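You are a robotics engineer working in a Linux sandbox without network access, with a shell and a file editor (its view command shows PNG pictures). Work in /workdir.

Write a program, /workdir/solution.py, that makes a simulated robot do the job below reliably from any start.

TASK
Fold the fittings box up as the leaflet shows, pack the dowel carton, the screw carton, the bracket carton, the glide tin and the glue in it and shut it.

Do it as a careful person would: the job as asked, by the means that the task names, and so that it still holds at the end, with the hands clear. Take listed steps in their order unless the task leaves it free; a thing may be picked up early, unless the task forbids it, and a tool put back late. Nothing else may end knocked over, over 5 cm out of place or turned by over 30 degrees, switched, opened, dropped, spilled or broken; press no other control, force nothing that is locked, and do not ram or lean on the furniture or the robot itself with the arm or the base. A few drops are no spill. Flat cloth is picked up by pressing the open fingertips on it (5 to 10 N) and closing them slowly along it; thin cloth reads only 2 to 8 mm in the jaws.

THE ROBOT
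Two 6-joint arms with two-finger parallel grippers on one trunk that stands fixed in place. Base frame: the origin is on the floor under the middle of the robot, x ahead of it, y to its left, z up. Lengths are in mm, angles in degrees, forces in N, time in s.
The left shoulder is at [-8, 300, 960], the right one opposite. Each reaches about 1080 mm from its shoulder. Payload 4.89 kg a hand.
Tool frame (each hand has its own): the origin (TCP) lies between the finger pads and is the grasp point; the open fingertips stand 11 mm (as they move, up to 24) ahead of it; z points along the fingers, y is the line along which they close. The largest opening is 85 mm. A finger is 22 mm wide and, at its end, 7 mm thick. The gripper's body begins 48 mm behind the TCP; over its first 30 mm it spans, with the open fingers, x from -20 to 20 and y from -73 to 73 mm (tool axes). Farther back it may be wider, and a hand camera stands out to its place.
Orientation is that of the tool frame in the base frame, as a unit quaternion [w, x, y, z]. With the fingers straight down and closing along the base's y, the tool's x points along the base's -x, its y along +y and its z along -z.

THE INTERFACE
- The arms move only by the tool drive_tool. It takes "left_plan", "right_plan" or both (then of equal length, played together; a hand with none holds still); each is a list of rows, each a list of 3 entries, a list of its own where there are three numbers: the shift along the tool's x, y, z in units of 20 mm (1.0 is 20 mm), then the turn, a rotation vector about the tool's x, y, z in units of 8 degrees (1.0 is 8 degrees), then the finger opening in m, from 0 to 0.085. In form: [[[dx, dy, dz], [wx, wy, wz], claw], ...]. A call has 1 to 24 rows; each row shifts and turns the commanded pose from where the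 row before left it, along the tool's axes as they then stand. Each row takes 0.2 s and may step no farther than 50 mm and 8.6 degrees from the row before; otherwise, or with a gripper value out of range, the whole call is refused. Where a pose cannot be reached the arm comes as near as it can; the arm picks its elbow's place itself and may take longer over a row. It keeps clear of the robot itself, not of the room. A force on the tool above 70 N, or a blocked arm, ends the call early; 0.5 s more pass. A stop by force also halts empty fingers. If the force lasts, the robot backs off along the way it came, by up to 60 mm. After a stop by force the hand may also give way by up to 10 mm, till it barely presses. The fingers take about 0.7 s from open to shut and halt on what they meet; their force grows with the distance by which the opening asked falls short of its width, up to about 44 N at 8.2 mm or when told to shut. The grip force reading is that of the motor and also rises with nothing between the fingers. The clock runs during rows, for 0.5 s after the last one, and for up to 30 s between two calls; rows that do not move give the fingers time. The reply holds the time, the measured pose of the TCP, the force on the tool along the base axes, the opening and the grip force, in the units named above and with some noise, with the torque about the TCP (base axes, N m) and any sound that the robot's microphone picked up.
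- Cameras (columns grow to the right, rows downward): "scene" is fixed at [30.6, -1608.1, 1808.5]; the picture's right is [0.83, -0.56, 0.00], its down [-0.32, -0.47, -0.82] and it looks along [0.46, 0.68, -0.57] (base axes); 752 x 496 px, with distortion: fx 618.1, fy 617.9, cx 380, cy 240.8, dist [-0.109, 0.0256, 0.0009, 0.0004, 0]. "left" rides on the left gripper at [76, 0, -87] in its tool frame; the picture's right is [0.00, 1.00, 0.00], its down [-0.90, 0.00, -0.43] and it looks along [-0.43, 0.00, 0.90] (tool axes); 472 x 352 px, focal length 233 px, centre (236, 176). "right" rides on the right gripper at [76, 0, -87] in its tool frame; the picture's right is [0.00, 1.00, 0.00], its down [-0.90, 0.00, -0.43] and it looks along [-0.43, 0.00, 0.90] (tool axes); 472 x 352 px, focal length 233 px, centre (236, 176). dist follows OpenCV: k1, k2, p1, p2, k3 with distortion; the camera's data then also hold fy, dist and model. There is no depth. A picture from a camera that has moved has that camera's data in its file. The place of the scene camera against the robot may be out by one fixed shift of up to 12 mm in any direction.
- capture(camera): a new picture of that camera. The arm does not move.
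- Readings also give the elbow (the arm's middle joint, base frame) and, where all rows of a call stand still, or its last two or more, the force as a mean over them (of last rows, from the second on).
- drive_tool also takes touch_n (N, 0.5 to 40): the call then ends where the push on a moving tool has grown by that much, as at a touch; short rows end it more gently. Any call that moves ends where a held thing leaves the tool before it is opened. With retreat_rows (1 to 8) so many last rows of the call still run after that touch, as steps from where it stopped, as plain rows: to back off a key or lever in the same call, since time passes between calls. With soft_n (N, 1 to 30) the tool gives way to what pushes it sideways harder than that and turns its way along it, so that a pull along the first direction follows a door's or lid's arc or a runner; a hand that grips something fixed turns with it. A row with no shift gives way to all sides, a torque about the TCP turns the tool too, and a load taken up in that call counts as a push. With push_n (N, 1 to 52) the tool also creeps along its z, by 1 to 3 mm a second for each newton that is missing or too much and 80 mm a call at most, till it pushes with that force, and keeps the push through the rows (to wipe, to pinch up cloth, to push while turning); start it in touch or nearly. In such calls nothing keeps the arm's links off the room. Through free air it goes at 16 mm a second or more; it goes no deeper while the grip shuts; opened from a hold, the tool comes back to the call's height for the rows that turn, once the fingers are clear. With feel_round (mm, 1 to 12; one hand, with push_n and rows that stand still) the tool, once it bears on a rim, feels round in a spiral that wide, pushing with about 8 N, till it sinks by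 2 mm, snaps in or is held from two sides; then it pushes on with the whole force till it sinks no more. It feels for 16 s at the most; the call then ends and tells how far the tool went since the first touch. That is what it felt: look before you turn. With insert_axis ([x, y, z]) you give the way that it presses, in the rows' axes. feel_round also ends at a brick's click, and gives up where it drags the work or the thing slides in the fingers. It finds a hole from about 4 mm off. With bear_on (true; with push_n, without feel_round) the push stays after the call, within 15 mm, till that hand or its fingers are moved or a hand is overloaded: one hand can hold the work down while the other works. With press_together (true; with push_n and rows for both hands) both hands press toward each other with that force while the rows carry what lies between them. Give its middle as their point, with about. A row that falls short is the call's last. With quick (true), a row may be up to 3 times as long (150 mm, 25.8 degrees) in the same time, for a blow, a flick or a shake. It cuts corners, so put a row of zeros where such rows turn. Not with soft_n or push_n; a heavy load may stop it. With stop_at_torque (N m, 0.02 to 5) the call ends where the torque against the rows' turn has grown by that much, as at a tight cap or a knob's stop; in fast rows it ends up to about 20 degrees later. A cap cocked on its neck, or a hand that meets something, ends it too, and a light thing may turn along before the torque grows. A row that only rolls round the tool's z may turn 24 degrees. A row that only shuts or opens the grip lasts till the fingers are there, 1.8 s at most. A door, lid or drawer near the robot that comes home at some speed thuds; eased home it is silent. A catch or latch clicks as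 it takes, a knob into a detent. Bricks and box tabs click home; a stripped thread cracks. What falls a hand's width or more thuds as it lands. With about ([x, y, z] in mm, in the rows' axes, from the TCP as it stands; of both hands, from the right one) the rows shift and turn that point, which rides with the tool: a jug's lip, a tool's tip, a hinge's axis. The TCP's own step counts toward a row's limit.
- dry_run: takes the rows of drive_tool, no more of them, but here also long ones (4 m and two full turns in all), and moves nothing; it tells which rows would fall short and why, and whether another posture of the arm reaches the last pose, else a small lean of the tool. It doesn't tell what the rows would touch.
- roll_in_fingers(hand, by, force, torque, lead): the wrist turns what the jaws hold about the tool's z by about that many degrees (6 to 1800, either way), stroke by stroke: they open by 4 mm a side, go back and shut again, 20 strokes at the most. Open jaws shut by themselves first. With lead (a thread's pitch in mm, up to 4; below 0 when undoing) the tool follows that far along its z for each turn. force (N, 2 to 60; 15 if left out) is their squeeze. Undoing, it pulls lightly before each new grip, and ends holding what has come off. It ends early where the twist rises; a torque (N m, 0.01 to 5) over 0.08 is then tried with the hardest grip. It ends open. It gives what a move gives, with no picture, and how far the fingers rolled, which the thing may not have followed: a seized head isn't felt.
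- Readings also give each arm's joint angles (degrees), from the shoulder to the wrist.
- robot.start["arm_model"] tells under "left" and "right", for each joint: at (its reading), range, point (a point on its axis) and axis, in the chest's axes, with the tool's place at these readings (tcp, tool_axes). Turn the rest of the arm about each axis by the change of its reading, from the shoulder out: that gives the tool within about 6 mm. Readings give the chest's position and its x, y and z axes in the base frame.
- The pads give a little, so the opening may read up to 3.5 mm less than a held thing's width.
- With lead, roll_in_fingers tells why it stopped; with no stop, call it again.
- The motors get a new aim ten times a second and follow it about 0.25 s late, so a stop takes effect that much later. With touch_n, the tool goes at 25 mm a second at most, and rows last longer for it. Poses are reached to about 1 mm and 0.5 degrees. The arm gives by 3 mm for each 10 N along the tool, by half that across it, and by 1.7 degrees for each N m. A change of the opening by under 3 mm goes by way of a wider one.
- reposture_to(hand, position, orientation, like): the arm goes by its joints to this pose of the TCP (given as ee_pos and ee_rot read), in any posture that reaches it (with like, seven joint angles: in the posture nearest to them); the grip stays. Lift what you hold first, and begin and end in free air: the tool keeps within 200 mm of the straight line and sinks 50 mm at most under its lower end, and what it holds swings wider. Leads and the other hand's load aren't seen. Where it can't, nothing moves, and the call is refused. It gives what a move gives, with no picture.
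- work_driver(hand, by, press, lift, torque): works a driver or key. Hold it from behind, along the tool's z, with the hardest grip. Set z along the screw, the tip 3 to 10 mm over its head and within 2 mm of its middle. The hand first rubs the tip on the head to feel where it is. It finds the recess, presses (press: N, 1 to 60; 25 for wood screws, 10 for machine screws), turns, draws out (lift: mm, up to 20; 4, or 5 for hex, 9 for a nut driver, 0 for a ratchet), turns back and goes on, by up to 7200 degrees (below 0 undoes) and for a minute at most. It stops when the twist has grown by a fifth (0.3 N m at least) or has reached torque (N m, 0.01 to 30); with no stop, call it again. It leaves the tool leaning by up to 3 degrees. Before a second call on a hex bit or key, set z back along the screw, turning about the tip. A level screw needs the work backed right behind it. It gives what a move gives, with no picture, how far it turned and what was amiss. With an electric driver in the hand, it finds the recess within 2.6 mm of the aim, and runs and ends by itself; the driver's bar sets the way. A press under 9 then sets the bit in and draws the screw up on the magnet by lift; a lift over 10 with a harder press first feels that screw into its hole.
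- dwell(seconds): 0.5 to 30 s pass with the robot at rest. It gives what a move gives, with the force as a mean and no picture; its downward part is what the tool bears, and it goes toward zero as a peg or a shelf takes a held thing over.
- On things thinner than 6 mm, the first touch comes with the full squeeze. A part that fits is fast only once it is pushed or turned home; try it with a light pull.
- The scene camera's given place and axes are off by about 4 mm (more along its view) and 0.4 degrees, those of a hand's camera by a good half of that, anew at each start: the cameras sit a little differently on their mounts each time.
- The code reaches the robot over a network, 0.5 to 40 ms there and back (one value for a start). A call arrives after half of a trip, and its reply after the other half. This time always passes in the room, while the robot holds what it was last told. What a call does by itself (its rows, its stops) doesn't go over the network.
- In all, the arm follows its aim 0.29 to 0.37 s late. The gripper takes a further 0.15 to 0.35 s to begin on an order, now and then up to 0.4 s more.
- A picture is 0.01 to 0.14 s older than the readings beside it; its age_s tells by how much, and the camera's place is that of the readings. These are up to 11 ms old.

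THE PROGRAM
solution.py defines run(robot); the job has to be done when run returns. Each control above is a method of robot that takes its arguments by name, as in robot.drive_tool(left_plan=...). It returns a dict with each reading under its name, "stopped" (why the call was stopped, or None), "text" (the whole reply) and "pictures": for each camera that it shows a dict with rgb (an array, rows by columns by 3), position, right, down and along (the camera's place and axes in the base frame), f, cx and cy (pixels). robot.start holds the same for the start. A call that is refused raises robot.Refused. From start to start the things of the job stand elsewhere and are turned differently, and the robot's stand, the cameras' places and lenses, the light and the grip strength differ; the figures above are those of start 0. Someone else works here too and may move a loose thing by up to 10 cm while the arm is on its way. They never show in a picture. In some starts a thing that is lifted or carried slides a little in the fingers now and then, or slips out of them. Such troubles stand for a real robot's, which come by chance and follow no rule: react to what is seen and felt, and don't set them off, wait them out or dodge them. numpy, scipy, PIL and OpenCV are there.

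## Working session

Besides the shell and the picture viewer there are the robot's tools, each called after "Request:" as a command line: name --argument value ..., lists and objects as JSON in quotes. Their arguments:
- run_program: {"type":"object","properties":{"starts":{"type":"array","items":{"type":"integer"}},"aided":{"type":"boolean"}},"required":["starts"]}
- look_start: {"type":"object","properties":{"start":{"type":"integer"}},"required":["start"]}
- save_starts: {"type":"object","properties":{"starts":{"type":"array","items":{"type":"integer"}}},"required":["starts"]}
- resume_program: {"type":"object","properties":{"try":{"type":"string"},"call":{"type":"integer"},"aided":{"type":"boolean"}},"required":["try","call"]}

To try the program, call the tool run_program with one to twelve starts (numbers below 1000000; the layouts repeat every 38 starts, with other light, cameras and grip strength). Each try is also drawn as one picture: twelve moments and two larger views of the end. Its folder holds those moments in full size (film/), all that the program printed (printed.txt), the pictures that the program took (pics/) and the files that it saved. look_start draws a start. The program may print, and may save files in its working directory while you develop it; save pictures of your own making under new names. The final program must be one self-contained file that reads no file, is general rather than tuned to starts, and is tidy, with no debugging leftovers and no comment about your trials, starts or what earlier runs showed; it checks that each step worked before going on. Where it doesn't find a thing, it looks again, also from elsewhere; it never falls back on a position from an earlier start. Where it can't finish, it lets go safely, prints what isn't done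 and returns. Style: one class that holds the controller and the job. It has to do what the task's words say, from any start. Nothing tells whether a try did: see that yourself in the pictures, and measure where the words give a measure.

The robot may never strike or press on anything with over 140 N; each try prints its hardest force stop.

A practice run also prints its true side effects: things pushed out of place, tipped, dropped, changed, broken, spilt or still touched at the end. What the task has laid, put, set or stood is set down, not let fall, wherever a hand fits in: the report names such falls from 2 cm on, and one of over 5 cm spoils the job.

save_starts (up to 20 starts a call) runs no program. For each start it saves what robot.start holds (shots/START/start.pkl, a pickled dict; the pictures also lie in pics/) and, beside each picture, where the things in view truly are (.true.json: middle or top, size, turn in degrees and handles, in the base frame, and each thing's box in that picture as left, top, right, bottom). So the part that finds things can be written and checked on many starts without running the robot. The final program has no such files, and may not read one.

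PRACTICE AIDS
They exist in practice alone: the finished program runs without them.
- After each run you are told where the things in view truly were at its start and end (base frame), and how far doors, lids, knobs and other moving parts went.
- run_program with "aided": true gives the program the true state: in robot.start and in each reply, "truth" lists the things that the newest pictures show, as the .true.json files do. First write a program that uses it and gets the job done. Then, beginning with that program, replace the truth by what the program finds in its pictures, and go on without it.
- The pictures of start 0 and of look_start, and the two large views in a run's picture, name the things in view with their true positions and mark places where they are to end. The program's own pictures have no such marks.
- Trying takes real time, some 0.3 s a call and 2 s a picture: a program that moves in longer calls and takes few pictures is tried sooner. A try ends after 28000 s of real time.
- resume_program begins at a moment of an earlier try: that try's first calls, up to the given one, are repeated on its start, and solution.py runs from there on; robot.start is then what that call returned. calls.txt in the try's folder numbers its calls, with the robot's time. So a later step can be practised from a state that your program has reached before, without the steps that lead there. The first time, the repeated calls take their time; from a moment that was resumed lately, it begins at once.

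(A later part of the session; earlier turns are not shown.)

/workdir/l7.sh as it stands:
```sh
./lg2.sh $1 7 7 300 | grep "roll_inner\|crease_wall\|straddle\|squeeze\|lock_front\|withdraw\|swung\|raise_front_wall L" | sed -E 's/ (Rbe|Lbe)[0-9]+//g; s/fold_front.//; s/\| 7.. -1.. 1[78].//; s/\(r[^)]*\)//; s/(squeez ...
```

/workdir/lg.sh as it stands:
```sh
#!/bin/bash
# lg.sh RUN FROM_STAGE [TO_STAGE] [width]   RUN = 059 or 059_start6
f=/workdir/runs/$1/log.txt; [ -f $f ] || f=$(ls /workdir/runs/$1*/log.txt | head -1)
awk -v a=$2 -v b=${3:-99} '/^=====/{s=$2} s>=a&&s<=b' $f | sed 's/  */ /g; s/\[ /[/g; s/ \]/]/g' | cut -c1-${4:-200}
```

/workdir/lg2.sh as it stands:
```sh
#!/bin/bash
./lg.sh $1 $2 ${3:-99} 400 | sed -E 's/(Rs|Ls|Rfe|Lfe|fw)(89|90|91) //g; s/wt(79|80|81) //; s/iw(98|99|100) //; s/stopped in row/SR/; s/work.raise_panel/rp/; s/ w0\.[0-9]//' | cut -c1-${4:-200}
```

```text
truly, at the start (base frame, mm): fittings box middle [798.0, -472.0, 741.0], turned 176.0 degrees; dowel carton middle [661.0, -229.0, 753.0], turned -95.0 degrees; fittings box inside top [798.0, -474.0, 743.0], turned 176.0 degrees; screw carton middle [850.0, -130.0, 752.0], turned 75.0 degrees; bracket carton middle [923.0, -197.0, 754.0], turned 176.0 degrees; glide tin middle [662.0, -157.0, 751.0], turned -87.0 degrees; glue middle [755.0, -149.0, 750.0], turned -159.0 degrees; fittings box right side middle [671.0, -463.0, 741.0], turned to 0.0 degrees (shut 90.0, open 0.0); fittings box right back ear middle [663.0, -579.0, 741.0], turned to 0.0 degrees (shut 90.0, open 0.0); fittings box right front ear middle [680.0, -346.0, 741.0], turned to -0.0 degrees (shut 90.0, open 0.0); fittings box right lid wing middle [664.0, -695.0, 741.0], turned to 0.0 degrees (shut 90.0,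 open 0.0); fittings box back wall middle [789.0, -589.0, 741.0], turned to -0.0 degrees (shut 90.0, open 0.0); fittings box front wall middle [806.0, -356.0, 741.0], turned to -0.0 degrees (shut 90.0, open 0.0); fittings box wall top middle [808.0, -328.0, 741.0], turned to -0.0 degrees (shut 90.0, open 0.0); fittings box inner wall middle [810.0, -300.0, 741.0], turned to -0.0 degrees (shut 90.0, open 0.0); fittings box lid middle [781.0, -700.0, 741.0], turned to 0.0 degrees (shut 90.0, open 0.0)
truly, at the end (base frame, mm): fittings box middle [736.0, -72.0, 741.0], turned 94.0 degrees; dowel carton middle [764.0, -27.0, 756.0], turned -86.0 degrees; fittings box inside top [735.0, -72.0, 743.0], turned 94.0 degrees; screw carton middle [699.0, -132.0, 755.0], turned 94.0 degrees; bracket carton middle [693.0, -18.0, 757.0], turned -86.0 degrees; glide tin middle [697.0, -72.0, 754.0], turned -18.0 degrees; glue middle [770.0, -112.0, 753.0], turned -86.0 degrees; fittings box right side middle [729.0, 30.0, 767.0], turned to 89.6 degrees (shut 90.0, open 0.0); fittings box right lid wing middle [727.0, 25.0, 769.0], turned to 87.9 degrees (shut 90.0, open 0.0); fittings box back wall middle [645.0, -78.0, 767.0], turned to 90.5 degrees (shut 90.0, open 0.0); fittings box lid middle [732.0, -72.0, 788.0], turned to 91.6 degrees (shut 90.0, open 0.0); fittings box right front ear middle [819.0, 7.0, 767.0], turned to 89.6 degrees (shut 90.0, open 0.0)
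truly, parts that move: fittings box right side turns from 90 (shut) to 0 (open) degrees: 0 at the start, 0 to 158 on the way, 89.6 at the end; fittings box right back ear turns from 90 (shut) to 0 (open) degrees: 0 at the start, -69.3 to 160.8 on the way, 91.9 at the end; fittings box right front ear turns from 90 (shut) to 0 (open) degrees: -0 at the start, -69.4 to 156.3 on the way, 89.6 at the end; fittings box right lid wing turns from 90 (shut) to 0 (open) degrees: 0 at the start, 0 to 109.2 on the way, 87.9 at the end; fittings box back wall turns from 90 (shut) to 0 (open) degrees: -0 at the start, -0.2 to 90.5 on the way, 90.5 at the end; fittings box front wall turns from 90 (shut) to 0 (open) degrees: -0 at the start, -0.1 to 90.5 on the way, 89.5 at the end; fittings box wall top turns from 90 (shut) to 0 (open) degrees: -0 at the start, -0 to 98.5 on the way, 81.9 at the end; fittings box inner wall turns from 90 (shut) to 0 (open) degrees: -0 at the start, -1.3 to 109.3 on the way, 97.2 at the end
[0:0@0s] [1:11@23s] [2:75@157s] [3:112@241s] [4:120@257s] [5:164@355s] [6:183@409s] [7:204@465s] [8:247@554s] [9:320@697s] [10:345@773s] [11:355@802s] [12:440@980s] The box is folded, packed and shut.

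start 40: the program ran to its end; ended at 1090 s after 489 calls; force stops 0; side effects: none; picture: runs/068_start40/film.png
truly, at the start (base frame, mm): fittings box middle [830.0, -399.0, 741.0], turned 148.0 degrees; dowel carton middle [720.0, -210.0, 753.0], turned 131.0 degrees; fittings box inside top [830.0, -400.0, 743.0], turned 148.0 degrees; screw carton middle [819.0, -130.0, 752.0], turned -99.0 degrees; bracket carton middle [974.0, -163.0, 754.0], turned 157.0 degrees; glide tin middle [748.0, -54.0, 751.0], turned -90.0 degrees; glue middle [1009.0, -27.0, 750.0], turned 149.0 degrees; fittings box right back ear middle [662.0, -431.0, 741.0], turned to 0.0 degrees (shut 90.0, open 0.0); fittings box right lid wing middle [610.0, -535.0, 741.0], turned to 0.0 degrees (shut 90.0, open 0.0); fittings box right side middle [723.0, -332.0, 741.0], turned to 0.0 degrees (shut 90.0, open 0.0); fittings box back wall middle [769.0, -498.0, 741.0], turned to -0.0 degrees (shut 90.0, open 0.0); fittings box lid middle [711.0, -593.0, 741.0], turned to -0.0 degrees (shut 90.0, open 0.0); fittings box right front ear middle [784.0, -232.0, 741.0], turned to -0.0 degrees (shut 90.0, open 0.0)
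truly, at the end (base frame, mm): dowel carton middle [782.0, 5.0, 756.0], turned -85.0 degrees; fittings box inside top [753.0, -42.0, 743.0], turned 95.0 degrees; screw carton middle [721.0, -103.0, 755.0], turned -85.0 degrees; bracket carton middle [709.0, 13.0, 757.0], turned -85.0 degrees; glide tin middle [714.0, -43.0, 754.0], turned -25.0 degrees; glue middle [785.0, -82.0, 753.0], turned -86.0 degrees; fittings box back wall middle [664.0, -49.0, 767.0], turned to 90.5 degrees (shut 90.0, open 0.0); fittings box lid middle [750.0, -42.0, 789.0], turned to 91.2 degrees (shut 90.0, open 0.0); fittings box right front ear middle [837.0, 38.0, 767.0], turned to 89.6 degrees (shut 90.0, open 0.0); fittings box wall top middle [843.0, -34.0, 792.0], turned to 82.5 degrees (shut 90.0, open 0.0)
truly, parts that move: fittings box right back ear turns from 90 (shut) to 0 (open) degrees: 0 at the start, -68.3 to 160.3 on the way, 90.7 at the end; fittings box right lid wing turns from 90 (shut) to 0 (open) degrees: 0 at the start, 0 to 110.1 on the way, 87.9 at the end; fittings box right side turns from 90 (shut) to 0 (open) degrees: 0 at the start, -0.8 to 157.7 on the way, 89.9 at the end; fittings box back wall turns from 90 (shut) to 0 (open) degrees: -0 at the start, -0.2 to 90.5 on the way, 90.5 at the end; fittings box lid turns from 90 (shut) to 0 (open) degrees: -0 at the start, -0.1 to 91.2 on the way, 91.2 at the end; fittings box right front ear turns from 90 (shut) to 0 (open) degrees: -0 at the start, -68.3 to 153.7 on the way, 89.6 at the end; fittings box lid flap turns from 90 (shut) to 0 (open) degrees: 0 at the start, -0.1 to 168.5 on the way, 100.5 at the end; fittings box left lid wing turns from 90 (shut) to 0 (open) degrees: 0 at the start, 0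 to 109.2 on the way, 87.9 at the end
[0:0@0s] [1:15@29s] [2:93@194s] [3:128@277s] [4:136@292s] [5:190@403s] [6:209@456s] [7:229@510s] [8:272@603s] [9:347@747s] [10:373@824s] [11:383@853s] [12:466@1025s] The box is folded, packed and shut.

start 44: the program ran to its end; ended at 1119 s after 492 calls; force stops 0; side effects: none; picture: runs/068_start44/film.png
truly, at the start (base frame, mm): fittings box middle [834.0, -543.0, 741.0], turned -170.0 degrees; dowel carton middle [693.0, -199.0, 753.0], turned 45.0 degrees; fittings box inside top [834.0, -545.0, 743.0], turned -170.0 degrees; screw carton middle [850.0, -279.0, 752.0], turned -94.0 degrees; bracket carton middle [927.0, -234.0, 754.0], turned 148.0 degrees; glide tin middle [882.0, -113.0, 751.0], turned 69.0 degrees; glue middle [699.0, -86.0, 750.0], turned 7.0 degrees; fittings box right front ear middle [688.0, -450.0, 741.0], turned to -0.0 degrees (shut 90.0, open 0.0); fittings box right side middle [709.0, -566.0, 741.0], turned to 0.0 degrees (shut 90.0, open 0.0); fittings box right back ear middle [731.0, -680.0, 741.0], turned to 0.0 degrees (shut 90.0, open 0.0); fittings box front wall middle [813.0, -428.0, 741.0], turned to -0.0 degrees (shut 90.0, open 0.0); fittings box wall top middle [807.0, -400.0, 741.0], turned to -0.0 degrees (shut 90.0, open 0.0); fittings box inner wall middle [802.0, -373.0, 741.0], turned to -0.0 degrees (shut 90.0, open 0.0)
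truly, at the end (base frame, mm): fittings box middle [738.0, -77.0, 741.0], turned 94.0 degrees; dowel carton middle [764.0, -28.0, 756.0], turned 94.0 degrees; fittings box inside top [736.0, -77.0, 743.0], turned 94.0 degrees; bracket carton middle [693.0, -24.0, 757.0], turned -86.0 degrees; glide tin middle [698.0, -82.0, 754.0], turned 143.0 degrees; glue middle [770.0, -119.0, 753.0], turned 93.0 degrees; fittings box right side middle [732.0, 25.0, 767.0], turned to 89.9 degrees (shut 90.0, open 0.0); fittings box back wall middle [647.0, -82.0, 767.0], turned to 90.5 degrees (shut 90.0, open 0.0); fittings box lid middle [733.0, -77.0, 789.0], turned to 91.2 degrees (shut 90.0, open 0.0); fittings box right front ear middle [822.0, 1.0, 767.0], turned to 89.6 degrees (shut 90.0, open 0.0)
truly, parts that move: fittings box right front ear turns from 90 (shut) to 0 (open) degrees: -0 at the start, -66.4 to 161.7 on the way, 89.6 at the end; fittings box right side turns from 90 (shut) to 0 (open) degrees: 0 at the start, 0 to 157.1 on the way, 89.9 at the end; fittings box right back ear turns from 90 (shut) to 0 (open) degrees: 0 at the start, -66.4 to 159.1 on the way, 91.7 at the end; fittings box front wall turns from 90 (shut) to 0 (open) degrees: -0 at the start, -0 to 91.1 on the way, 89.5 at the end; fittings box wall top turns from 90 (shut) to 0 (open) degrees: -0 at the start, -0 to 98.6 on the way, 82 at the end; fittings box inner wall turns from 90 (shut) to 0 (open) degrees: -0 at the start, -0.7 to 109.2 on the way, 97.1 at the end; fittings box right lid wing turns from 90 (shut) to 0 (open) degrees: 0 at the start, 0 to 110.1 on the way, 87.9 at the end; fittings box lid turns from 90 (shut) to 0 (open) degrees: 0 at the start, -0.3 to 91.2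 on the way, 91.2 at the end
[0:0@0s] [1:11@23s] [2:72@157s] [3:119@264s] [4:127@280s] [5:190@406s] [6:209@460s] [7:230@518s] [8:276@621s] [9:350@769s] [10:376@848s] [11:386@877s] [12:469@1053s] The box is folded, packed and shut.

start 67: the program ran to its end; ended at 1134 s after 504 calls; force stops 0; side effects: none; picture: runs/068_start67/film.png
truly, at the start (base frame, mm): fittings box middle [827.0, -504.0, 741.0], turned 172.0 degrees; dowel carton middle [828.0, -230.0, 753.0], turned -46.0 degrees; fittings box inside top [827.0, -506.0, 743.0], turned 172.0 degrees; screw carton middle [924.0, -150.0, 752.0], turned -41.0 degrees; bracket carton middle [1002.0, -12.0, 754.0], turned 17.0 degrees; glide tin middle [698.0, -260.0, 751.0], turned -95.0 degrees; glue middle [927.0, -245.0, 750.0], turned 100.0 degrees; fittings box right side middle [702.0, -486.0, 741.0], turned to 0.0 degrees (shut 90.0, open 0.0); fittings box right front ear middle [719.0, -370.0, 741.0], turned to -0.0 degrees (shut 90.0, open 0.0); fittings box right back ear middle [686.0, -601.0, 741.0], turned to 0.0 degrees (shut 90.0, open 0.0); fittings box right lid wing middle [680.0, -717.0, 741.0], turned to 0.0 degrees (shut 90.0, open 0.0); fittings box front wall middle [844.0, -388.0, 741.0], turned to -0.0 degrees (shut 90.0, open 0.0); fittings box back wall middle [811.0, -620.0, 741.0], turned to -0.0 degrees (shut 90.0, open 0.0); fittings box wall top middle [848.0, -360.0, 741.0], turned to -0.0 degrees (shut 90.0, open 0.0); fittings box inner wall middle [852.0, -333.0, 741.0], turned to -0.0 degrees (shut 90.0, open 0.0)
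truly, at the end (base frame, mm): fittings box middle [755.0, -40.0, 741.0], turned 96.0 degrees; fittings box inside top [754.0, -40.0, 743.0], turned 96.0 degrees; screw carton middle [720.0, -104.0, 755.0], turned 96.0 degrees; bracket carton middle [709.0, 11.0, 757.0], turned 95.0 degrees; glide tin middle [717.0, -45.0, 754.0], turned -20.0 degrees; fittings box right side middle [746.0, 61.0, 767.0], turned to 89.9 degrees (shut 90.0, open 0.0); fittings box lid middle [751.0, -40.0, 789.0], turned to 91.0 degrees (shut 90.0, open 0.0); fittings box right front ear middle [837.0, 41.0, 767.0], turned to 89.6 degrees (shut 90.0, open 0.0); fittings box wall top middle [844.0, -31.0, 792.0], turned to 81.9 degrees (shut 90.0, open 0.0)
truly, parts that move: fittings box right side turns from 90 (shut) to 0 (open) degrees: 0 at the start, -0.4 to 157.3 on the way, 89.9 at the end; fittings box right front ear turns from 90 (shut) to 0 (open) degrees: -0 at the start, -67 to 159.1 on the way, 89.6 at the end; fittings box right back ear turns from 90 (shut) to 0 (open) degrees: 0 at the start, -67 to 156 on the way, 90.1 at the end; fittings box right lid wing turns from 90 (shut) to 0 (open) degrees: 0 at the start, 0 to 109.5 on the way, 87.9 at the end; fittings box front wall turns from 90 (shut) to 0 (open) degrees: -0 at the start, -0.1 to 90.6 on the way, 89.5 at the end; fittings box back wall turns from 90 (shut) to 0 (open) degrees: -0 at the start, -0.2 to 90.5 on the way, 90.5 at the end; fittings box wall top turns from 90 (shut) to 0 (open) degrees: -0 at the start, -0 to 98.3 on the way, 81.9 at the end; fittings box inner wall turns from 90 (shut) to 0 (open) degrees: -0 at the start, -0 to 109.1 on the way, 97.2 at the end
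[0:0@0s] [1:15@29s] [2:86@179s] [3:153@332s] [4:161@347s] [5:205@445s] [6:223@497s] [7:244@552s] [8:287@646s] [9:360@788s] [10:386@864s] [11:396@893s] [12:481@1070s] The box is folded, packed and shut.

start 69: the program ran to its end; ended at 1167 s after 512 calls; force stops 0; side effects: none; picture: runs/068_start69/film.png
truly, at the start (base frame, mm): fittings box middle [793.0, -421.0, 741.0], turned -178.0 degrees; dowel carton middle [805.0, -151.0, 753.0], turned 5.0 degrees; fittings box inside top [793.0, -423.0, 743.0], turned -178.0 degrees; screw carton middle [767.0, -42.0, 752.0], turned -97.0 degrees; bracket carton middle [892.0, -169.0, 754.0], turned 87.0 degrees; glide tin middle [722.0, -145.0, 751.0], turned -125.0 degrees; glue middle [868.0, 4.0, 750.0], turned -119.0 degrees; fittings box right back ear middle [670.0, -541.0, 741.0], turned to 0.0 degrees (shut 90.0, open 0.0); fittings box right side middle [666.0, -425.0, 741.0], turned to 0.0 degrees (shut 90.0, open 0.0); fittings box right lid wing middle [683.0, -656.0, 741.0], turned to 0.0 degrees (shut 90.0, open 0.0); fittings box back wall middle [796.0, -538.0, 741.0], turned to -0.0 degrees (shut 90.0, open 0.0); fittings box right front ear middle [663.0, -307.0, 741.0], turned to -0.0 degrees (shut 90.0, open 0.0); fittings box lid middle [799.0, -649.0, 741.0], turned to 0.0 degrees (shut 90.0, open 0.0); fittings box front wall middle [790.0, -304.0, 741.0], turned to -0.0 degrees (shut 90.0, open 0.0)
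truly, at the end (base frame, mm): fittings box middle [751.0, -42.0, 741.0], turned 94.0 degrees; dowel carton middle [778.0, 5.0, 756.0], turned 94.0 degrees; fittings box inside top [749.0, -42.0, 743.0], turned 94.0 degrees; screw carton middle [715.0, -101.0, 755.0], turned -85.0 degrees; bracket carton middle [705.0, 11.0, 757.0], turned 95.0 degrees; glide tin middle [710.0, -43.0, 754.0], turned -17.0 degrees; glue middle [783.0, -82.0, 753.0], turned -86.0 degrees; fittings box right side middle [743.0, 59.0, 767.0], turned to 89.9 degrees (shut 90.0, open 0.0); fittings box back wall middle [660.0, -49.0, 767.0], turned to 90.5 degrees (shut 90.0, open 0.0); fittings box lid middle [746.0, -43.0, 788.0], turned to 91.7 degrees (shut 90.0, open 0.0); fittings box right front ear middle [833.0, 37.0, 767.0], turned to 89.6 degrees (shut 90.0, open 0.0); fittings box wall top middle [839.0, -36.0, 792.0], turned to 82.2 degrees (shut 90.0, open 0.0)
truly, parts that move: fittings box right back ear turns from 90 (shut) to 0 (open) degrees: 0 at the start, -66.9 to 160.7 on the way, 92.7 at the end; fittings box right side turns from 90 (shut) to 0 (open) degrees: 0 at the start, -0.5 to 157.3 on the way, 89.9 at the end; fittings box right lid wing turns from 90 (shut) to 0 (open) degrees: 0 at the start, 0 to 114.1 on the way, 87.9 at the end; fittings box back wall turns from 90 (shut) to 0 (open) degrees: -0 at the start, -0.2 to 90.5 on the way, 90.5 at the end; fittings box right front ear turns from 90 (shut) to 0 (open) degrees: -0 at the start, -66.9 to 158.8 on the way, 89.6 at the end; fittings box lid turns from 90 (shut) to 0 (open) degrees: 0 at the start, -0.1 to 91.7 on the way, 91.7 at the end; fittings box front wall turns from 90 (shut) to 0 (open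) degrees: -0 at the start, -0 to 90.6 on the way, 89.5 at the end; fittings box lid flap turns from 90 (shut) to 0 (open) degrees: 0 at the start, -0.1 to 168.4 on the way, 100.5 at the end
[0:0@0s] [1:11@22s] [2:74@162s] [3:149@334s] [4:157@349s] [5:202@450s] [6:221@504s] [7:242@560s] [8:286@659s] [9:359@804s] [10:385@882s] [11:395@912s] The glide tin slipped; picking it up again.
[12:489@1102s] The box is folded, packed and shut.

start 52: the program ran to its end; ended at 1113 s after 494 calls; force stops 0; side effects: none; picture: runs/068_start52/film.png
truly, at the start (base frame, mm): fittings box middle [831.0, -537.0, 741.0], turned 175.0 degrees; dowel carton middle [707.0, -324.0, 753.0], turned 111.0 degrees; fittings box inside top [831.0, -538.0, 743.0], turned 175.0 degrees; screw carton middle [772.0, -101.0, 752.0], turned 86.0 degrees; bracket carton middle [947.0, -286.0, 754.0], turned -13.0 degrees; glide tin middle [653.0, -164.0, 751.0], turned -7.0 degrees; glue middle [790.0, -184.0, 750.0], turned 8.0 degrees; fittings box right side middle [705.0, -526.0, 741.0], turned to 0.0 degrees (shut 90.0, open 0.0); fittings box right back ear middle [695.0, -642.0, 741.0], turned to 0.0 degrees (shut 90.0, open 0.0); fittings box right front ear middle [715.0, -409.0, 741.0], turned to -0.0 degrees (shut 90.0, open 0.0); fittings box right lid wing middle [696.0, -757.0, 741.0], turned to 0.0 degrees (shut 90.0, open 0.0); fittings box back wall middle [821.0, -653.0, 741.0], turned to -0.0 degrees (shut 90.0, open 0.0); fittings box front wall middle [841.0, -420.0, 741.0], turned to -0.0 degrees (shut 90.0, open 0.0); fittings box wall top middle [843.0, -392.0, 741.0], turned to -0.0 degrees (shut 90.0, open 0.0); fittings box lid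 middle [812.0, -764.0, 741.0], turned to 0.0 degrees (shut 90.0, open 0.0)
truly, at the end (base frame, mm): fittings box middle [733.0, -76.0, 741.0], turned 95.0 degrees; dowel carton middle [757.0, -28.0, 756.0], turned -85.0 degrees; fittings box inside top [732.0, -76.0, 743.0], turned 95.0 degrees; screw carton middle [700.0, -138.0, 755.0], turned 95.0 degrees; glide tin middle [693.0, -79.0, 754.0], turned 53.0 degrees; glue middle [766.0, -117.0, 753.0], turned 95.0 degrees; fittings box right side middle [724.0, 25.0, 767.0], turned to 89.9 degrees (shut 90.0, open 0.0); fittings box lid middle [729.0, -76.0, 789.0], turned to 91.0 degrees (shut 90.0, open 0.0); fittings box right front ear middle [815.0, 4.0, 767.0], turned to 89.6 degrees (shut 90.0, open 0.0)
truly, parts that move: fittings box right side turns from 90 (shut) to 0 (open) degrees: 0 at the start, 0 to 157.7 on the way, 89.9 at the end; fittings box right back ear turns from 90 (shut) to 0 (open) degrees: 0 at the start, -68.5 to 159.6 on the way, 90.7 at the end; fittings box right front ear turns from 90 (shut) to 0 (open) degrees: -0 at the start, -68.5 to 158.3 on the way, 89.6 at the end; fittings box right lid wing turns from 90 (shut) to 0 (open) degrees: 0 at the start, 0 to 108.5 on the way, 87.9 at the end; fittings box back wall turns from 90 (shut) to 0 (open) degrees: -0 at the start, -0.2 to 90.5 on the way, 90.5 at the end; fittings box front wall turns from 90 (shut) to 0 (open) degrees: -0 at the start, -0 to 90.5 on the way, 89.5 at the end; fittings box wall top turns from 90 (shut) to 0 (open) degrees: -0 at the start, -0 to 98.5 on the way, 82.3 at the end; fittings box lid turns from 90 (shut) to 0 (open) degrees: 0 at the start, -0.3 to 91 on the way, 91 at the end
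[0:0@0s] [1:13@26s] [2:80@169s] [3:129@278s] [4:137@294s] [5:190@405s] [6:209@460s] [7:230@517s] [8:274@614s] [9:350@762s] [10:376@841s] [11:386@871s] [12:471@1046s] The box is folded, packed and shut.

start 68: the program ran to its end; ended at 1096 s after 478 calls; force stops 0; side effects: none; picture: runs/068_start68/film.png
truly, at the start (base frame, mm): fittings box middle [735.0, -515.0, 741.0], turned 170.0 degrees; dowel carton middle [800.0, -246.0, 753.0], turned 178.0 degrees; fittings box inside top [735.0, -517.0, 743.0], turned 170.0 degrees; screw carton middle [903.0, -226.0, 752.0], turned -84.0 degrees; bracket carton middle [932.0, -102.0, 754.0], turned -114.0 degrees; glide tin middle [677.0, -184.0, 751.0], turned 15.0 degrees; glue middle [698.0, -82.0, 750.0], turned 108.0 degrees; fittings box right side middle [611.0, -493.0, 741.0], turned to 0.0 degrees (shut 90.0, open 0.0); fittings box right back ear middle [590.0, -607.0, 741.0], turned to 0.0 degrees (shut 90.0, open 0.0); fittings box right front ear middle [631.0, -377.0, 741.0], turned to -0.0 degrees (shut 90.0, open 0.0); fittings box right lid wing middle [580.0, -722.0, 741.0], turned to 0.0 degrees (shut 90.0, open 0.0); fittings box back wall middle [715.0, -630.0, 741.0], turned to -0.0 degrees (shut 90.0, open 0.0); fittings box front wall middle [756.0, -400.0, 741.0], turned to -0.0 degrees (shut 90.0, open 0.0)
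truly, at the end (base frame, mm): fittings box middle [731.0, -76.0, 741.0], turned 95.0 degrees; dowel carton middle [755.0, -28.0, 756.0], turned -86.0 degrees; fittings box inside top [729.0, -76.0, 743.0], turned 95.0 degrees; screw carton middle [696.0, -138.0, 755.0], turned -85.0 degrees; bracket carton middle [685.0, -23.0, 757.0], turned -85.0 degrees; glide tin middle [690.0, -79.0, 754.0], turned 85.0 degrees; glue middle [764.0, -117.0, 753.0], turned 94.0 degrees; fittings box right side middle [723.0, 25.0, 767.0], turned to 89.9 degrees (shut 90.0, open 0.0); fittings box back wall middle [640.0, -84.0, 767.0], turned to 90.5 degrees (shut 90.0, open 0.0); fittings box lid middle [726.0, -77.0, 789.0], turned to 91.4 degrees (shut 90.0, open 0.0); fittings box right front ear middle [813.0, 3.0, 767.0], turned to 89.6 degrees (shut 90.0, open 0.0)
truly, parts that move: fittings box right side turns from 90 (shut) to 0 (open) degrees: 0 at the start, 0 to 157.8 on the way, 89.9 at the end; fittings box right back ear turns from 90 (shut) to 0 (open) degrees: 0 at the start, -68.6 to 159.1 on the way, 90.2 at the end; fittings box right front ear turns from 90 (shut) to 0 (open) degrees: -0 at the start, -68.7 to 159.2 on the way, 89.6 at the end; fittings box right lid wing turns from 90 (shut) to 0 (open) degrees: 0 at the start, 0 to 109.5 on the way, 87.9 at the end; fittings box back wall turns from 90 (shut) to 0 (open) degrees: -0 at the start, -0.2 to 90.5 on the way, 90.5 at the end; fittings box front wall turns from 90 (shut) to 0 (open) degrees: -0 at the start, -0 to 90.5 on the way, 89.5 at the end; fittings box lid flap turns from 90 (shut) to 0 (open) degrees: 0 at the start, -0.1 to 168.1 on the way, 100.2 at the end; fittings box lid turns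 from 90 (shut) to 0 (open) degrees: 0 at the start, -0.2 to 91.4 on the way, 91.4 at the end
[0:0@0s] [1:15@30s] [2:74@161s] [3:111@251s] [4:119@267s] [5:164@370s] [6:182@423s] [7:203@481s] [8:247@578s] [9:323@728s] [10:349@808s] [11:359@837s] The dowel carton slipped; picking it up again.
[12:455@1030s] The box is folded, packed and shut.

start 60: the program ran to its end; ended at 1088 s after 488 calls; force stops 0; side effects: none; picture: runs/068_start60/film.png
truly, at the start (base frame, mm): fittings box middle [778.0, -465.0, 741.0], turned -162.0 degrees; dowel carton middle [678.0, -221.0, 753.0], turned 44.0 degrees; fittings box inside top [779.0, -467.0, 743.0], turned -162.0 degrees; screw carton middle [892.0, -201.0, 752.0], turned 79.0 degrees; bracket carton middle [790.0, -201.0, 754.0], turned -9.0 degrees; glide tin middle [740.0, -73.0, 751.0], turned 175.0 degrees; glue middle [816.0, -102.0, 750.0], turned 51.0 degrees; fittings box right front ear middle [622.0, -392.0, 741.0], turned to -0.0 degrees (shut 90.0, open 0.0); fittings box right side middle [657.0, -504.0, 741.0], turned to 0.0 degrees (shut 90.0, open 0.0); fittings box right back ear middle [693.0, -614.0, 741.0], turned to 0.0 degrees (shut 90.0, open 0.0); fittings box front wall middle [743.0, -354.0, 741.0], turned to -0.0 degrees (shut 90.0, open 0.0); fittings box wall top middle [734.0, -327.0, 741.0], turned to -0.0 degrees (shut 90.0, open 0.0); fittings box inner wall middle [726.0, -300.0, 741.0], turned to -0.0 degrees (shut 90.0, open 0.0); fittings box back wall middle [813.0, -577.0, 741.0], turned to -0.0 degrees (shut 90.0, open 0.0)
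truly, at the end (base frame, mm): fittings box middle [732.0, -72.0, 741.0], turned 94.0 degrees; dowel carton middle [761.0, -25.0, 756.0], turned 93.0 degrees; fittings box inside top [731.0, -72.0, 743.0], turned 94.0 degrees; screw carton middle [696.0, -131.0, 755.0], turned 93.0 degrees; glide tin middle [692.0, -73.0, 754.0], turned -113.0 degrees; glue middle [764.0, -112.0, 753.0], turned 93.0 degrees; fittings box right side middle [726.0, 29.0, 767.0], turned to 89.8 degrees (shut 90.0, open 0.0); fittings box back wall middle [641.0, -78.0, 767.0], turned to 90.5 degrees (shut 90.0, open 0.0); fittings box lid middle [728.0, -72.0, 789.0], turned to 90.8 degrees (shut 90.0, open 0.0); fittings box right front ear middle [816.0, 6.0, 767.0], turned to 89.6 degrees (shut 90.0, open 0.0)
truly, parts that move: fittings box right front ear turns from 90 (shut) to 0 (open) degrees: -0 at the start, -68.4 to 150.6 on the way, 89.6 at the end; fittings box right side turns from 90 (shut) to 0 (open) degrees: 0 at the start, 0 to 157.7 on the way, 89.8 at the end; fittings box right back ear turns from 90 (shut) to 0 (open) degrees: 0 at the start, -68.3 to 161.5 on the way, 91.9 at the end; fittings box front wall turns from 90 (shut) to 0 (open) degrees: -0 at the start, -0.1 to 90.6 on the way, 89.5 at the end; fittings box wall top turns from 90 (shut) to 0 (open) degrees: -0 at the start, -0 to 98.5 on the way, 82.5 at the end; fittings box inner wall turns from 90 (shut) to 0 (open) degrees: -0 at the start, -1 to 109.3 on the way, 96.6 at the end; fittings box back wall turns from 90 (shut) to 0 (open) degrees: -0 at the start, -0.2 to 90.5 on the way, 90.5 at the end; fittings box right lid wing turns from 90 (shut) to 0 (open) degrees: 0 at the start, 0 to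 105.6 on the way, 87.9 at the end
[0:0@0s] [1:11@23s] [2:71@152s] [3:109@238s] [4:117@254s] [5:163@354s] [6:182@407s] [7:203@462s] [8:246@554s] [9:320@698s] [10:346@775s] [11:356@804s] [12:465@1024s] The box is folded, packed and shut.

start 48: the program ran to its end; ended at 1010 s after 449 calls; force stops 0; side effects: none; picture: runs/068_start48/film.png
truly, at the start (base frame, mm): fittings box middle [769.0, -367.0, 741.0], turned 175.0 degrees; dowel carton middle [642.0, -113.0, 753.0], turned 96.0 degrees; fittings box inside top [769.0, -368.0, 743.0], turned 175.0 degrees; screw carton middle [662.0, -17.0, 752.0], turned 71.0 degrees; bracket carton middle [939.0, -176.0, 754.0], turned 30.0 degrees; glide tin middle [781.0, -107.0, 751.0], turned 172.0 degrees; glue middle [837.0, -16.0, 750.0], turned -42.0 degrees; fittings box right side middle [642.0, -356.0, 741.0], turned to 0.0 degrees (shut 90.0, open 0.0); fittings box right back ear middle [632.0, -471.0, 741.0], turned to 0.0 degrees (shut 90.0, open 0.0); fittings box right front ear middle [653.0, -238.0, 741.0], turned to -0.0 degrees (shut 90.0, open 0.0); fittings box back wall middle [758.0, -483.0, 741.0], turned to -0.0 degrees (shut 90.0, open 0.0); fittings box right lid wing middle [632.0, -587.0, 741.0], turned to 0.0 degrees (shut 90.0, open 0.0); fittings box front wall middle [779.0, -250.0, 741.0], turned to -0.0 degrees (shut 90.0, open 0.0); fittings box wall top middle [781.0, -222.0, 741.0], turned to -0.0 degrees (shut 90.0, open 0.0); fittings box lid middle [749.0, -594.0, 741.0], turned to 0.0 degrees (shut 90.0, open 0.0); fittings box inner wall middle [784.0, -194.0, 741.0], turned to -0.0 degrees (shut 90.0, open 0.0)
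truly, at the end (base frame, mm): fittings box middle [736.0, -74.0, 741.0], turned 95.0 degrees; dowel carton middle [763.0, -25.0, 756.0], turned 95.0 degrees; screw carton middle [702.0, -134.0, 755.0], turned 94.0 degrees; glue middle [769.0, -114.0, 753.0], turned 95.0 degrees; fittings box right side middle [727.0, 28.0, 767.0], turned to 89.8 degrees (shut 90.0, open 0.0); fittings box back wall middle [645.0, -81.0, 767.0], turned to 90.5 degrees (shut 90.0, open 0.0); fittings box lid middle [731.0, -74.0, 788.0], turned to 91.9 degrees (shut 90.0, open 0.0); fittings box right front ear middle [818.0, 6.0, 767.0], turned to 89.6 degrees (shut 90.0, open 0.0)
truly, parts that move: fittings box right side turns from 90 (shut) to 0 (open) degrees: 0 at the start, 0 to 157.7 on the way, 89.8 at the end; fittings box right back ear turns from 90 (shut) to 0 (open) degrees: 0 at the start, -68.4 to 161.2 on the way, 91.3 at the end; fittings box right front ear turns from 90 (shut) to 0 (open) degrees: -0 at the start, -68.4 to 157.4 on the way, 89.6 at the end; fittings box back wall turns from 90 (shut) to 0 (open) degrees: -0 at the start, -0.2 to 90.5 on the way, 90.5 at the end; fittings box right lid wing turns from 90 (shut) to 0 (open) degrees: 0 at the start, 0 to 111.3 on the way, 87.9 at the end; fittings box front wall turns from 90 (shut) to 0 (open) degrees: -0 at the start, -0.1 to 90.6 on the way, 89.5 at the end; fittings box wall top turns from 90 (shut) to 0 (open) degrees: -0 at the start, -0 to 98.3 on the way, 82.1 at the end; fittings box lid turns from 90 (shut) to 0 (open) degrees: 0 at the start, -0.3 to 91.9 on the way, 91.9 at the end
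[0:0@0s] [1:17@34s] [2:80@169s] [3:95@208s] [4:103@224s] [5:147@323s] [6:166@376s] [7:187@432s] [8:231@526s] [9:307@672s] [10:333@748s] [11:343@777s] [12:426@945s] The box is folded, packed and shut.
```

```bash
cd /workdir; cp -r src src_v4; grep "find_item\|draw_out\|set_down\|slide" runs/068_start60/log.txt | tail -48 | sed -E 's/ \| .*(TOUCH)/ \1/; s/ \| .*//' | cut -c1-120 | grep -v "set_down.*w[45][0-9]\.[0-9] *$" | sed -n 8,44p
```

```text
352 794s place_tray/slide_tray  L[  0.1 -85.7  20.9] F[ 0.  -0.1  0.5] w30.5
353 795s slide_tray/lift_off  L[  4.  -82.2 130.8] F[0.4 0.1 0.1] w30.5
   = find_item glue [ 641.8 -769.7  -30.6] (55, 34, 20) m0.88 err[-0.4 -1.   0.4]
   = find_item glue [ 641.8 -769.7  -30.6] (55, 34, 20) m0.91 err[-0.4 -1.1  0.4]
365 826s put/set_down  R[-53.8 -27.7  10.9] F[ 0.3 -0.6  1.1] w34.1 TOUCH
   = find_item glue [ 749.1 -123.2   90. ] (55, 34, 20) m0.71 err[0.1 0.3 0. ]
   = find_item glide tin [ 651.  -868.2   18.8] (43, 43, 22) m0.90 err[ 0.  -1.2 88.8]
   = find_item glide tin [ 650.8 -867.9  -14.4] (43, 43, 22) m0.91 err[-0.2 -0.9 55.6]
382 860s put/set_down  R[ 3.4 38.9  9. ] F[-1.  -0.4  1.6] w42.6 TOUCH
   = find_item glide tin [682.6 -66.7  16.9] (43, 43, 22) m0.91 err[  0.6   0.3 -46.1]
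   = find_item screw carton [ 741.1 -940.2  -37.5] (58, 40, 24) m0.87 err[-0.9 -0.2  0.5]
   = find_item screw carton [ 742.1 -940.5  -37.5] (58, 40, 24) m0.88 err[ 0.1 -0.5  0.5]
399 893s put/set_down  R[-57.8  38.8   9.6] F[-0.3 -0.   0.9] w39.7 TOUCH
   = find_item screw carton [ 682.9 -124.2   90. ] (58, 40, 24) m0.89 err[-0.1  0.8  0. ]
   = find_item bracket carton [ 652.2 -957.8  -42.5] (50, 44, 28) m0.92 err[-0.8  0.2 -0.5]
   = find_item bracket carton [ 652.6 -957.8  -42.5] (50, 44, 28) m0.93 err[-0.4  0.2 -0.5]
416 927s put/set_down  R[59.6 37.9  9.2] F[-0.2  1.   0.8] w42.6 TOUCH
   = find_item bracket carton [683.2  -8.7  89.4] (50, 44, 28) m0.94 err[-0.8  0.3 -0.6]
   = find_item dowel carton [  700.9 -1148.      0. ] (66, 44, 26) m0.99 err[  49.9 -102.    47. ]
   = find_item dowel carton none
   = find_item bracket carton none
   = find_item dowel carton none
   = find_item glide tin none
   = find_item screw carton none
   = find_item glue none
   = find_item dowel carton [  710.9 -1147.4     0. ] (66, 44, 26) m0.99 err[  59.9 -101.4   47. ]
   = find_item dowel carton none
   = find_item bracket carton none
   = find_item dowel carton none
   = find_item glide tin none
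   = find_item screw carton none
   = find_item glue none
   = find_item dowel carton [  650.6 -1046.7   -46.9] (66, 44, 26) m0.91 err[-0.4 -0.7  0.1]
   = find_item dowel carton [  650.8 -1046.2   -46.9] (66, 44, 26) m0.92 err[-0.2 -0.2  0.1]
459 1015s put/set_down  R[ 47.5 -29.6  10.4] F[ 0.5  0.2 -0.4] w43.0 TOUCH
   = find_item dowel carton [752.2 -23.1  90. ] (66, 44, 26) m0.94 err[-0.8  0.9  0. ]
```

View /workdir/runs/068_start67/film.png

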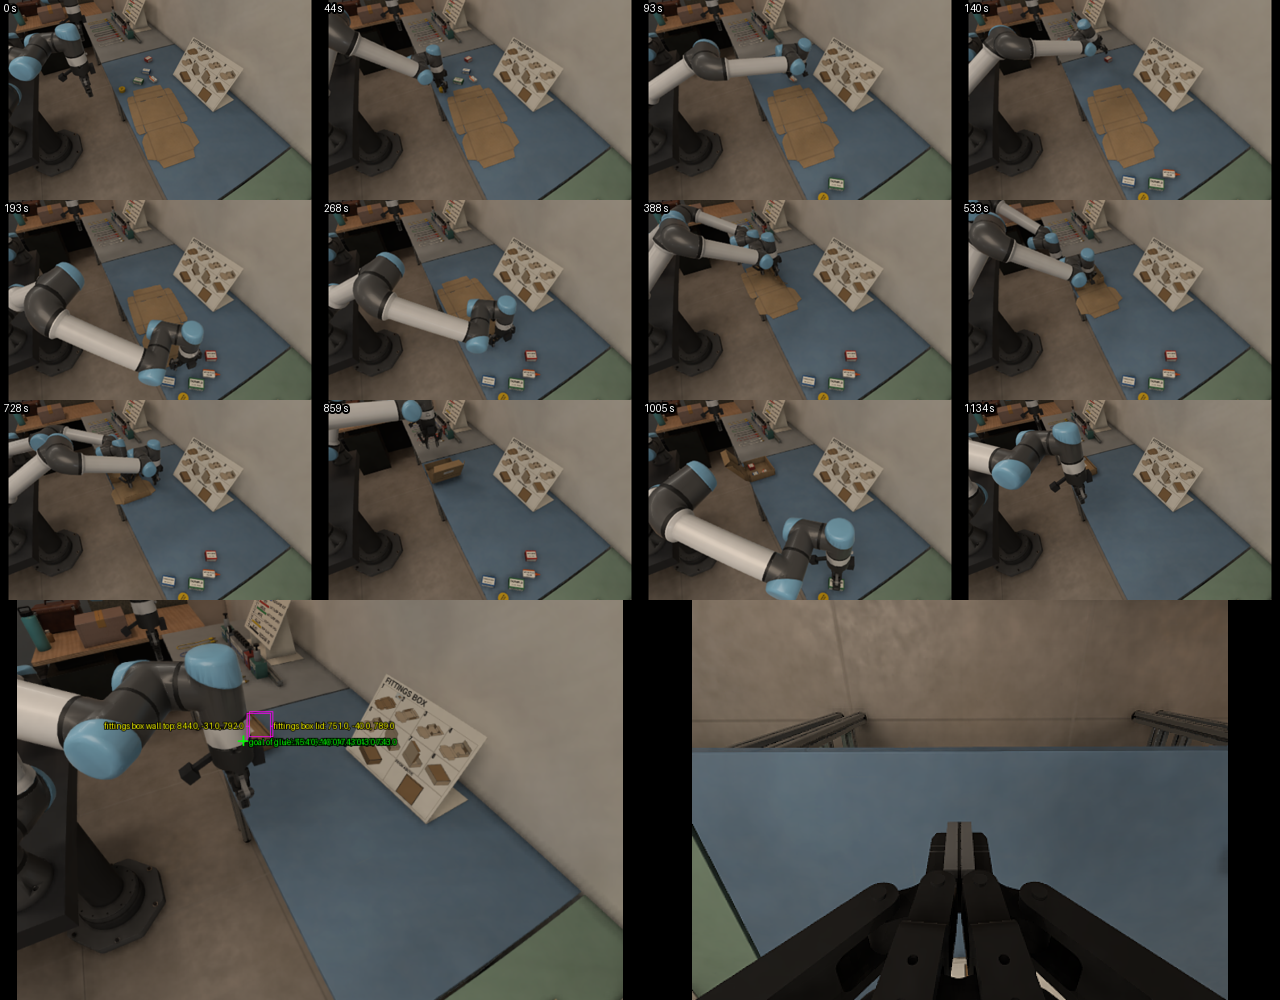

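```bash
cd /workdir; for s in 69 67; do ./lg.sh 068_start$s 2 2 200 | grep "locate\|plan_pushes" | sed -E 's/np.complex128//g; s/np.int64//g; s/err.*//' | cut -c1-130; echo; done; ./lg2.sh 068_start44 4 4 200 | grep -v "LOOK\|fit_box\|hold_down" | sed -E 's/\(l[^)]*\)//; s/\| 7.. -1.. 1[78].//; s/raise_panel.//' | cut -c1-110 | head -44
```

```text
 = locate True [791.5 -424.5 181.6] 
 = plan_pushes [((-26+356j), 85, 2139, (80)), ((-13+356j), 85, -2455, (180))]
 = locate True [779.3 -348.4 183.8] 
 = plan_pushes [((-13+356j), 85, -2455, (180))]
 = locate True [777.7 -323.7 183.] 
 = plan_pushes [((-13+356j), 85, -2455, (150))]
 = locate True [775.6 -280.9 182.1] 
 = plan_pushes [((-13+356j), 85, -2455, (120))]
 = locate True [775.8 -267.9 181.7] 
 = plan_pushes [((-13+356j), 85, -2455, (100))]
 = locate True [775.6 -240.1 180.9] 
 = plan_pushes [((-13+356j), 85, -2455, (80))]
 = locate True [774.5 -163.1 179.1] 
 = plan_pushes [((-151+31j), 85, 1944, (10))]
 = locate True [762.8 -164.2 179.3] 

 = locate True [824.2 -504.4 172.3] 
 = plan_pushes [((-13+356j), 85, 463, (150)), ((-26+356j), 85, -1198, (210))]
 = locate True [823.8 -489. 174.1] 
 = plan_pushes [((-26+356j), 85, 567, (150)), ((-26+356j), 85, -1198, (180))]
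 = locate True [817.3 -444. 178.5] 
 = plan_pushes [((-26+356j), 85, 2139, (210)), ((-26+356j), 85, -1198, (80))]
 = locate True [808.7 -387.7 180.7] 
 = plan_pushes [((-26+356j), 85, 2139, (120)), ((-26+356j), 85, -1198, (100))]
 = locate True [789.1 -268.9 184.1] 
 = plan_pushes [((-26+356j), 85, -1198, (120))]
 = locate True [778.8 -154.1 179.2] 
 = plan_pushes [((-151+0j), 85, 870, (20))]
 = locate True [752.5 -157.5 180.7] 

===== 4 raise the sides call 127
128 285s make_way/go R[18.7 328.6 147.6] F[-0.5 -0.9 0.]  
135 302s go  R[-168.4 -20.7 40.4] F[-0.3 0.1 0.]  
136 304s skim/go  R[-170.2 -20.3 3.8] F[0.2 0.7 -0.8]  
137 306s skim/go  R[-169. -18.9 6.3] F[-1. -0.1 1.1]  
138 306s skim  R[-169.2 -18.6 0.6] F[0.5 0.9 0.1]  
139 307s skim  R[-168.7 -19.4 0.9] F[-0.4 0.8 -1.3]  
140 309s meet_edge  R[-163.2 -18.8 2.] F[-2.1 -0.9 0.5]  TOUCH
141 310s meet_edge  R[-163. -18.6 2.8] F[-12.5 0. 0.9]  Ls2 
142 312s rp  R[-151.9 -19.7 26.1] F[0.3 0.1 0.3]  
143 313s rp  R[-166.4 -21.2 12.2] F[0.9 0.1 -0.1]  
144 314s skim/go  R[-167.1 -20.7 4.9] F[-0.3 -0.8 -0.3]  
145 316s skim/go  R[-168.6 -20. 6.2] F[-0.1 -0.2 -0.8]  
146 317s skim  R[-168.2 -19.7 0.6] F[-1.1 -0.4 -0.2]  TOUCH
147 318s skim  R[-168.3 -19.6 0.8] F[0.1 -0.7 -0.3]  
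148 319s meet_edge  R[-162.9 -19.7 1.4] F[-1.8 -0.6 -0.2]  TOUCH
149 320s meet_edge  R[-162.7 -19.7 2.3] F[-11.8 -1. -0.5]  Ls2 
150 323s rp  R[-153. -19.5 27.] F[0.3 0.2 -0.4]  Ls2 
151 324s rp  R[-168.3 -21.1 13.9] F[-0.1 0.5 0.5]  Ls2 
152 325s skim/go  R[-169.3 -20.1 5.6] F[-0.1 0.8 -1.]  Ls2 
153 327s skim/go  R[-167.9 -20.1 5.3] F[0.6 0.6 0.5]  Ls2 
154 328s skim  R[-167.2 -20. 0.6] F[-0.2 -0.1 0.7]  Ls2 TOUCH
155 329s skim  R[-167.7 -20.5 0.7] F[0.6 -0.6 -0.5]  Ls2 
156 330s meet_edge  R[-162.8 -19.8 0.9] F[-1. -0.9 0.6]  Ls2 TOUCH
157 331s meet_edge  R[-163. -19.5 2.] F[-9.2 -0.5 -0.5]  Ls4 
158 332s meet_edge  R[-163. -19.5 2.6] F[-11.8 0.3 0.7]  Ls4 
159 334s rp  R[-154.8 -19.5 26.9] F[-9.6 0.1 0.6]  Ls34 
160 335s rp  R[-169.1 -19.1 14.8] F[-0.4 -0. -1.]  Ls12 
161 337s rp  R[-169.9 24.3 3.6] F[-0.6 -0.4 0.4]  Ls12 
162 338s meet_edge  R[-162.1 24.8 4.3] F[-0.9 0.6 0.4]  Ls13 TOUCH
163 339s meet_edge  R[-161.9 24.5 4.1] F[-7.3 -1. 1.1]  Ls13 
164 344s rp  R[-77.9 25.4 26.] F[-9.6 0.9 11.9]  Ls147 Lfe-27 Lbe-27 
165 345s rp  R[-75.8 25.3 22.6] F[-0.8 1.9 21.3]  Ls152 Lfe-45 Lbe-45 
166 354s rp L[0.7 -54.4 4.4] F[4.2 1.2 44.4] R[-73.7 25.1 17.4] F[1.5 1.4 13.1] w0.0  Ls160 Lfe-75 Lbe-74 
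167 357s rp  R[-155.7 24.6 100.4] F[0.2 -0.4 0.2]  Ls95 Lfe-42 Lbe-42 
168 361s go  R[170.1 -17.6 38.6] F[-0.1 -0.6 0.]  Ls95 Lfe-42 
169 363s skim/go  R[168.6 -21.3 5.1] F[-0.2 0.4 0.2]  Ls95 Lfe-42 
170 364s skim/go  R[167.7 -20.1 5.5] F[-0.4 0.4 0.4]  Ls95 Lfe-42 
171 366s skim  R[167.5 -19.8 -0.3] F[-0.2 0.2 1.2]  Ls95 Lfe-42 TOUCH
172 366s skim  R[167.5 -19.8 -0.3] F[0.3 -0.5 1.6]  Ls95 Lfe-42 
173 368s meet_edge  R[165.4 -20. -0.3] F[-0.8 -1.3 1.3]  Ls95 Lfe-42 TOUCH
174 368s meet_edge  R[163.9 -20.8 -0.3] F[0.1 -0.1 1.4]  Ls95 Lfe-42 
175 369s meet_edge  R[161.9 -21. -0.3] F[6.4 0.1 2.9]  Ls95 Lfe-42 
176 370s meet_edge  R[161.9 -21. -0.2] F[11.4 1.9 2.8]  Ls95 Lfe-42 
```

```bash
cd /workdir; ./lg2.sh 068_start40 12 12 230 | grep -v "LOOK\|fit_box" | sed -E 's/(Rbe|Lbe|wt|iw)[0-9]+ //g' | cut -c1-175; grep -h -o "lid flap turns[^;]*" runs/06[678]_*/*.txt 2>/dev/null | head -3; ls runs/068_start40
```

```text
===== 12 shut the box call 466
467 1028s inspect/go R[-27.9 -9.1 277.3] F[0.7 -0.6 -0.8] | 747 -39 90 lid19 flap101 Rw58 Lw58 
 = locate True [744.6 -40. 90.4] err[-2.4 -1. 0.4]
 = locate True [744. -40. 90.4] err[-3. -1. 0.4]
469 1033s tuck_wings/go R[-216.5 140.6 221.9] F[0.4 -0.2 0.2] w85.3 | 747 -39 90 bw40 lid19 flap101 Rw58 Lw58 
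470 1035s shut/tuck_wings R[-91.8 248.4 111.1] F[0.3 0.4 -0.1] w85.3 | 747 -39 90 bw40 lid19 flap101 Rw58 Lw58 
471 1038s tuck_wings/go L[195.8 16.4 162.8] F[-0.8 0. -0.8] | 747 -39 90 bw40 lid19 flap101 Rw58 Lw58 
472 1042s shut/tuck_wings R[-89.3 63.6 167.7] F[-0.7 -0.4 0.7] w85.3 | 747 -39 90 bw73 lid34 flap101 Rw58 Lw58 
473 1044s tuck_wings/both L[104.1 21.7 152.7] F[7.5 -0.5 1.8] R[-55.2 41.1 156.9] F[-9.3 1.4 -0.6] w85.6 | 747 -41 90 bw78 lid37 flap101 Rw94 Lw98 
474 1049s tuck_wings/both L[103.2 -40. 74.8] F[6.8 -0.1 -0.2] R[-55.4 -37.3 93.] F[-7.2 1. 1.7] w85.3 | 755 -43 95 lid67 flap101 Rw97 Lw101 
475 1050s tuck_wings/both L[138.2 -40.2 75.9] F[-0.5 0.4 -0.3] R[-68.9 -36.7 91.9] F[-0.1 0.1 0.3] w85.3 | 755 -42 95 lid67 flap101 Rw88 Lw88 
476 1052s shut/tuck_wings R[-69. -19.8 128.3] F[-0.3 0.2 -0.1] w85.3 | 755 -42 95 lid67 flap101 Rw88 Lw88 
477 1054s shut/tuck_wings L[216.1 -38.9 121.9] F[-1. 0. -0.2] | 755 -42 95 lid67 flap101 Rw88 Lw88 
478 1057s rest/go L[269.9 171.5 264.3] F[-0.9 0.3 0.2] | 755 -42 95 bw90 lid67 flap101 Lw88 
479 1062s inspect/go R[-30.9 -10.6 274.9] F[-0.5 0. 0.1] | 755 -42 95 bw90 lid67 flap101 Rw88 Lw88 
 = locate True [751.3 -42.3 95.1] err[-3.7 -0.3 0.1]
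 = locate True [754. -42. 95.] err[-1. -0. 0.]
 = measure_angle ('wing', 1) 88.0
 = measure_angle ('wing', -1) 88.0
481 1067s press_lid/go R[-1. -21.8 126.2] F[0.5 0.3 -0.3] | 755 -42 95 lid67 flap101 Rw88 Lw88 
482 1071s shut/press_lid R[2.2 -34.9 51.2] F[-0.4 1.1 1.8] | 755 -42 95 lid91 flap100 Rw88 Lw88 
483 1076s shut/press_lid L[286.3 159.3 264.1] F[-0.2 0.1 0.6] R[2.2 -34.9 51.1] F[0.8 -0.4 0.8] w0.4 | 755 -42 95 lid91 flap100 Rw88 
484 1077s shut/press_lid R[0.6 -35. 139.3] F[0.7 -0.1 0.7] | 755 -42 95 lid91 flap100 Rw88 Lw88 
485 1081s inspect/go R[-138.3 62.1 133.2] F[1. 0.5 -0.5] | 755 -42 95 bw90 lid91 flap100 Lw88 
 = locate True [756.6 -41.5 94.6] err[1.6 0.5 -0.4]
 = measure_angle lid 90.0
487 1086s rest/go R[-564.2 183.1 267.3] F[-0. -0.5 0.6] | 755 -42 95 bw90 lid91 Rw88 
488 1088s rest/go L[285.5 163.6 265.3] F[-0.6 0.8 0.1] | 755 -42 95 bw90 lid91 Rw88 
489 1090s rest/go R[-566.1 183.1 266.1] F[0.3 -0.3 0.5] | 755 -42 95 bw90 lid91 Rw88 
calls.txt
film
film.png
log.txt
pics
pics.pkl
printed.txt
solution.py
state0.pkl
state1.pkl
state10.pkl
state11.pkl
state12.pkl
state2.pkl
state3.pkl
state4.pkl
state5.pkl
state6.pkl
state7.pkl
state8.pkl
state9.pkl
```

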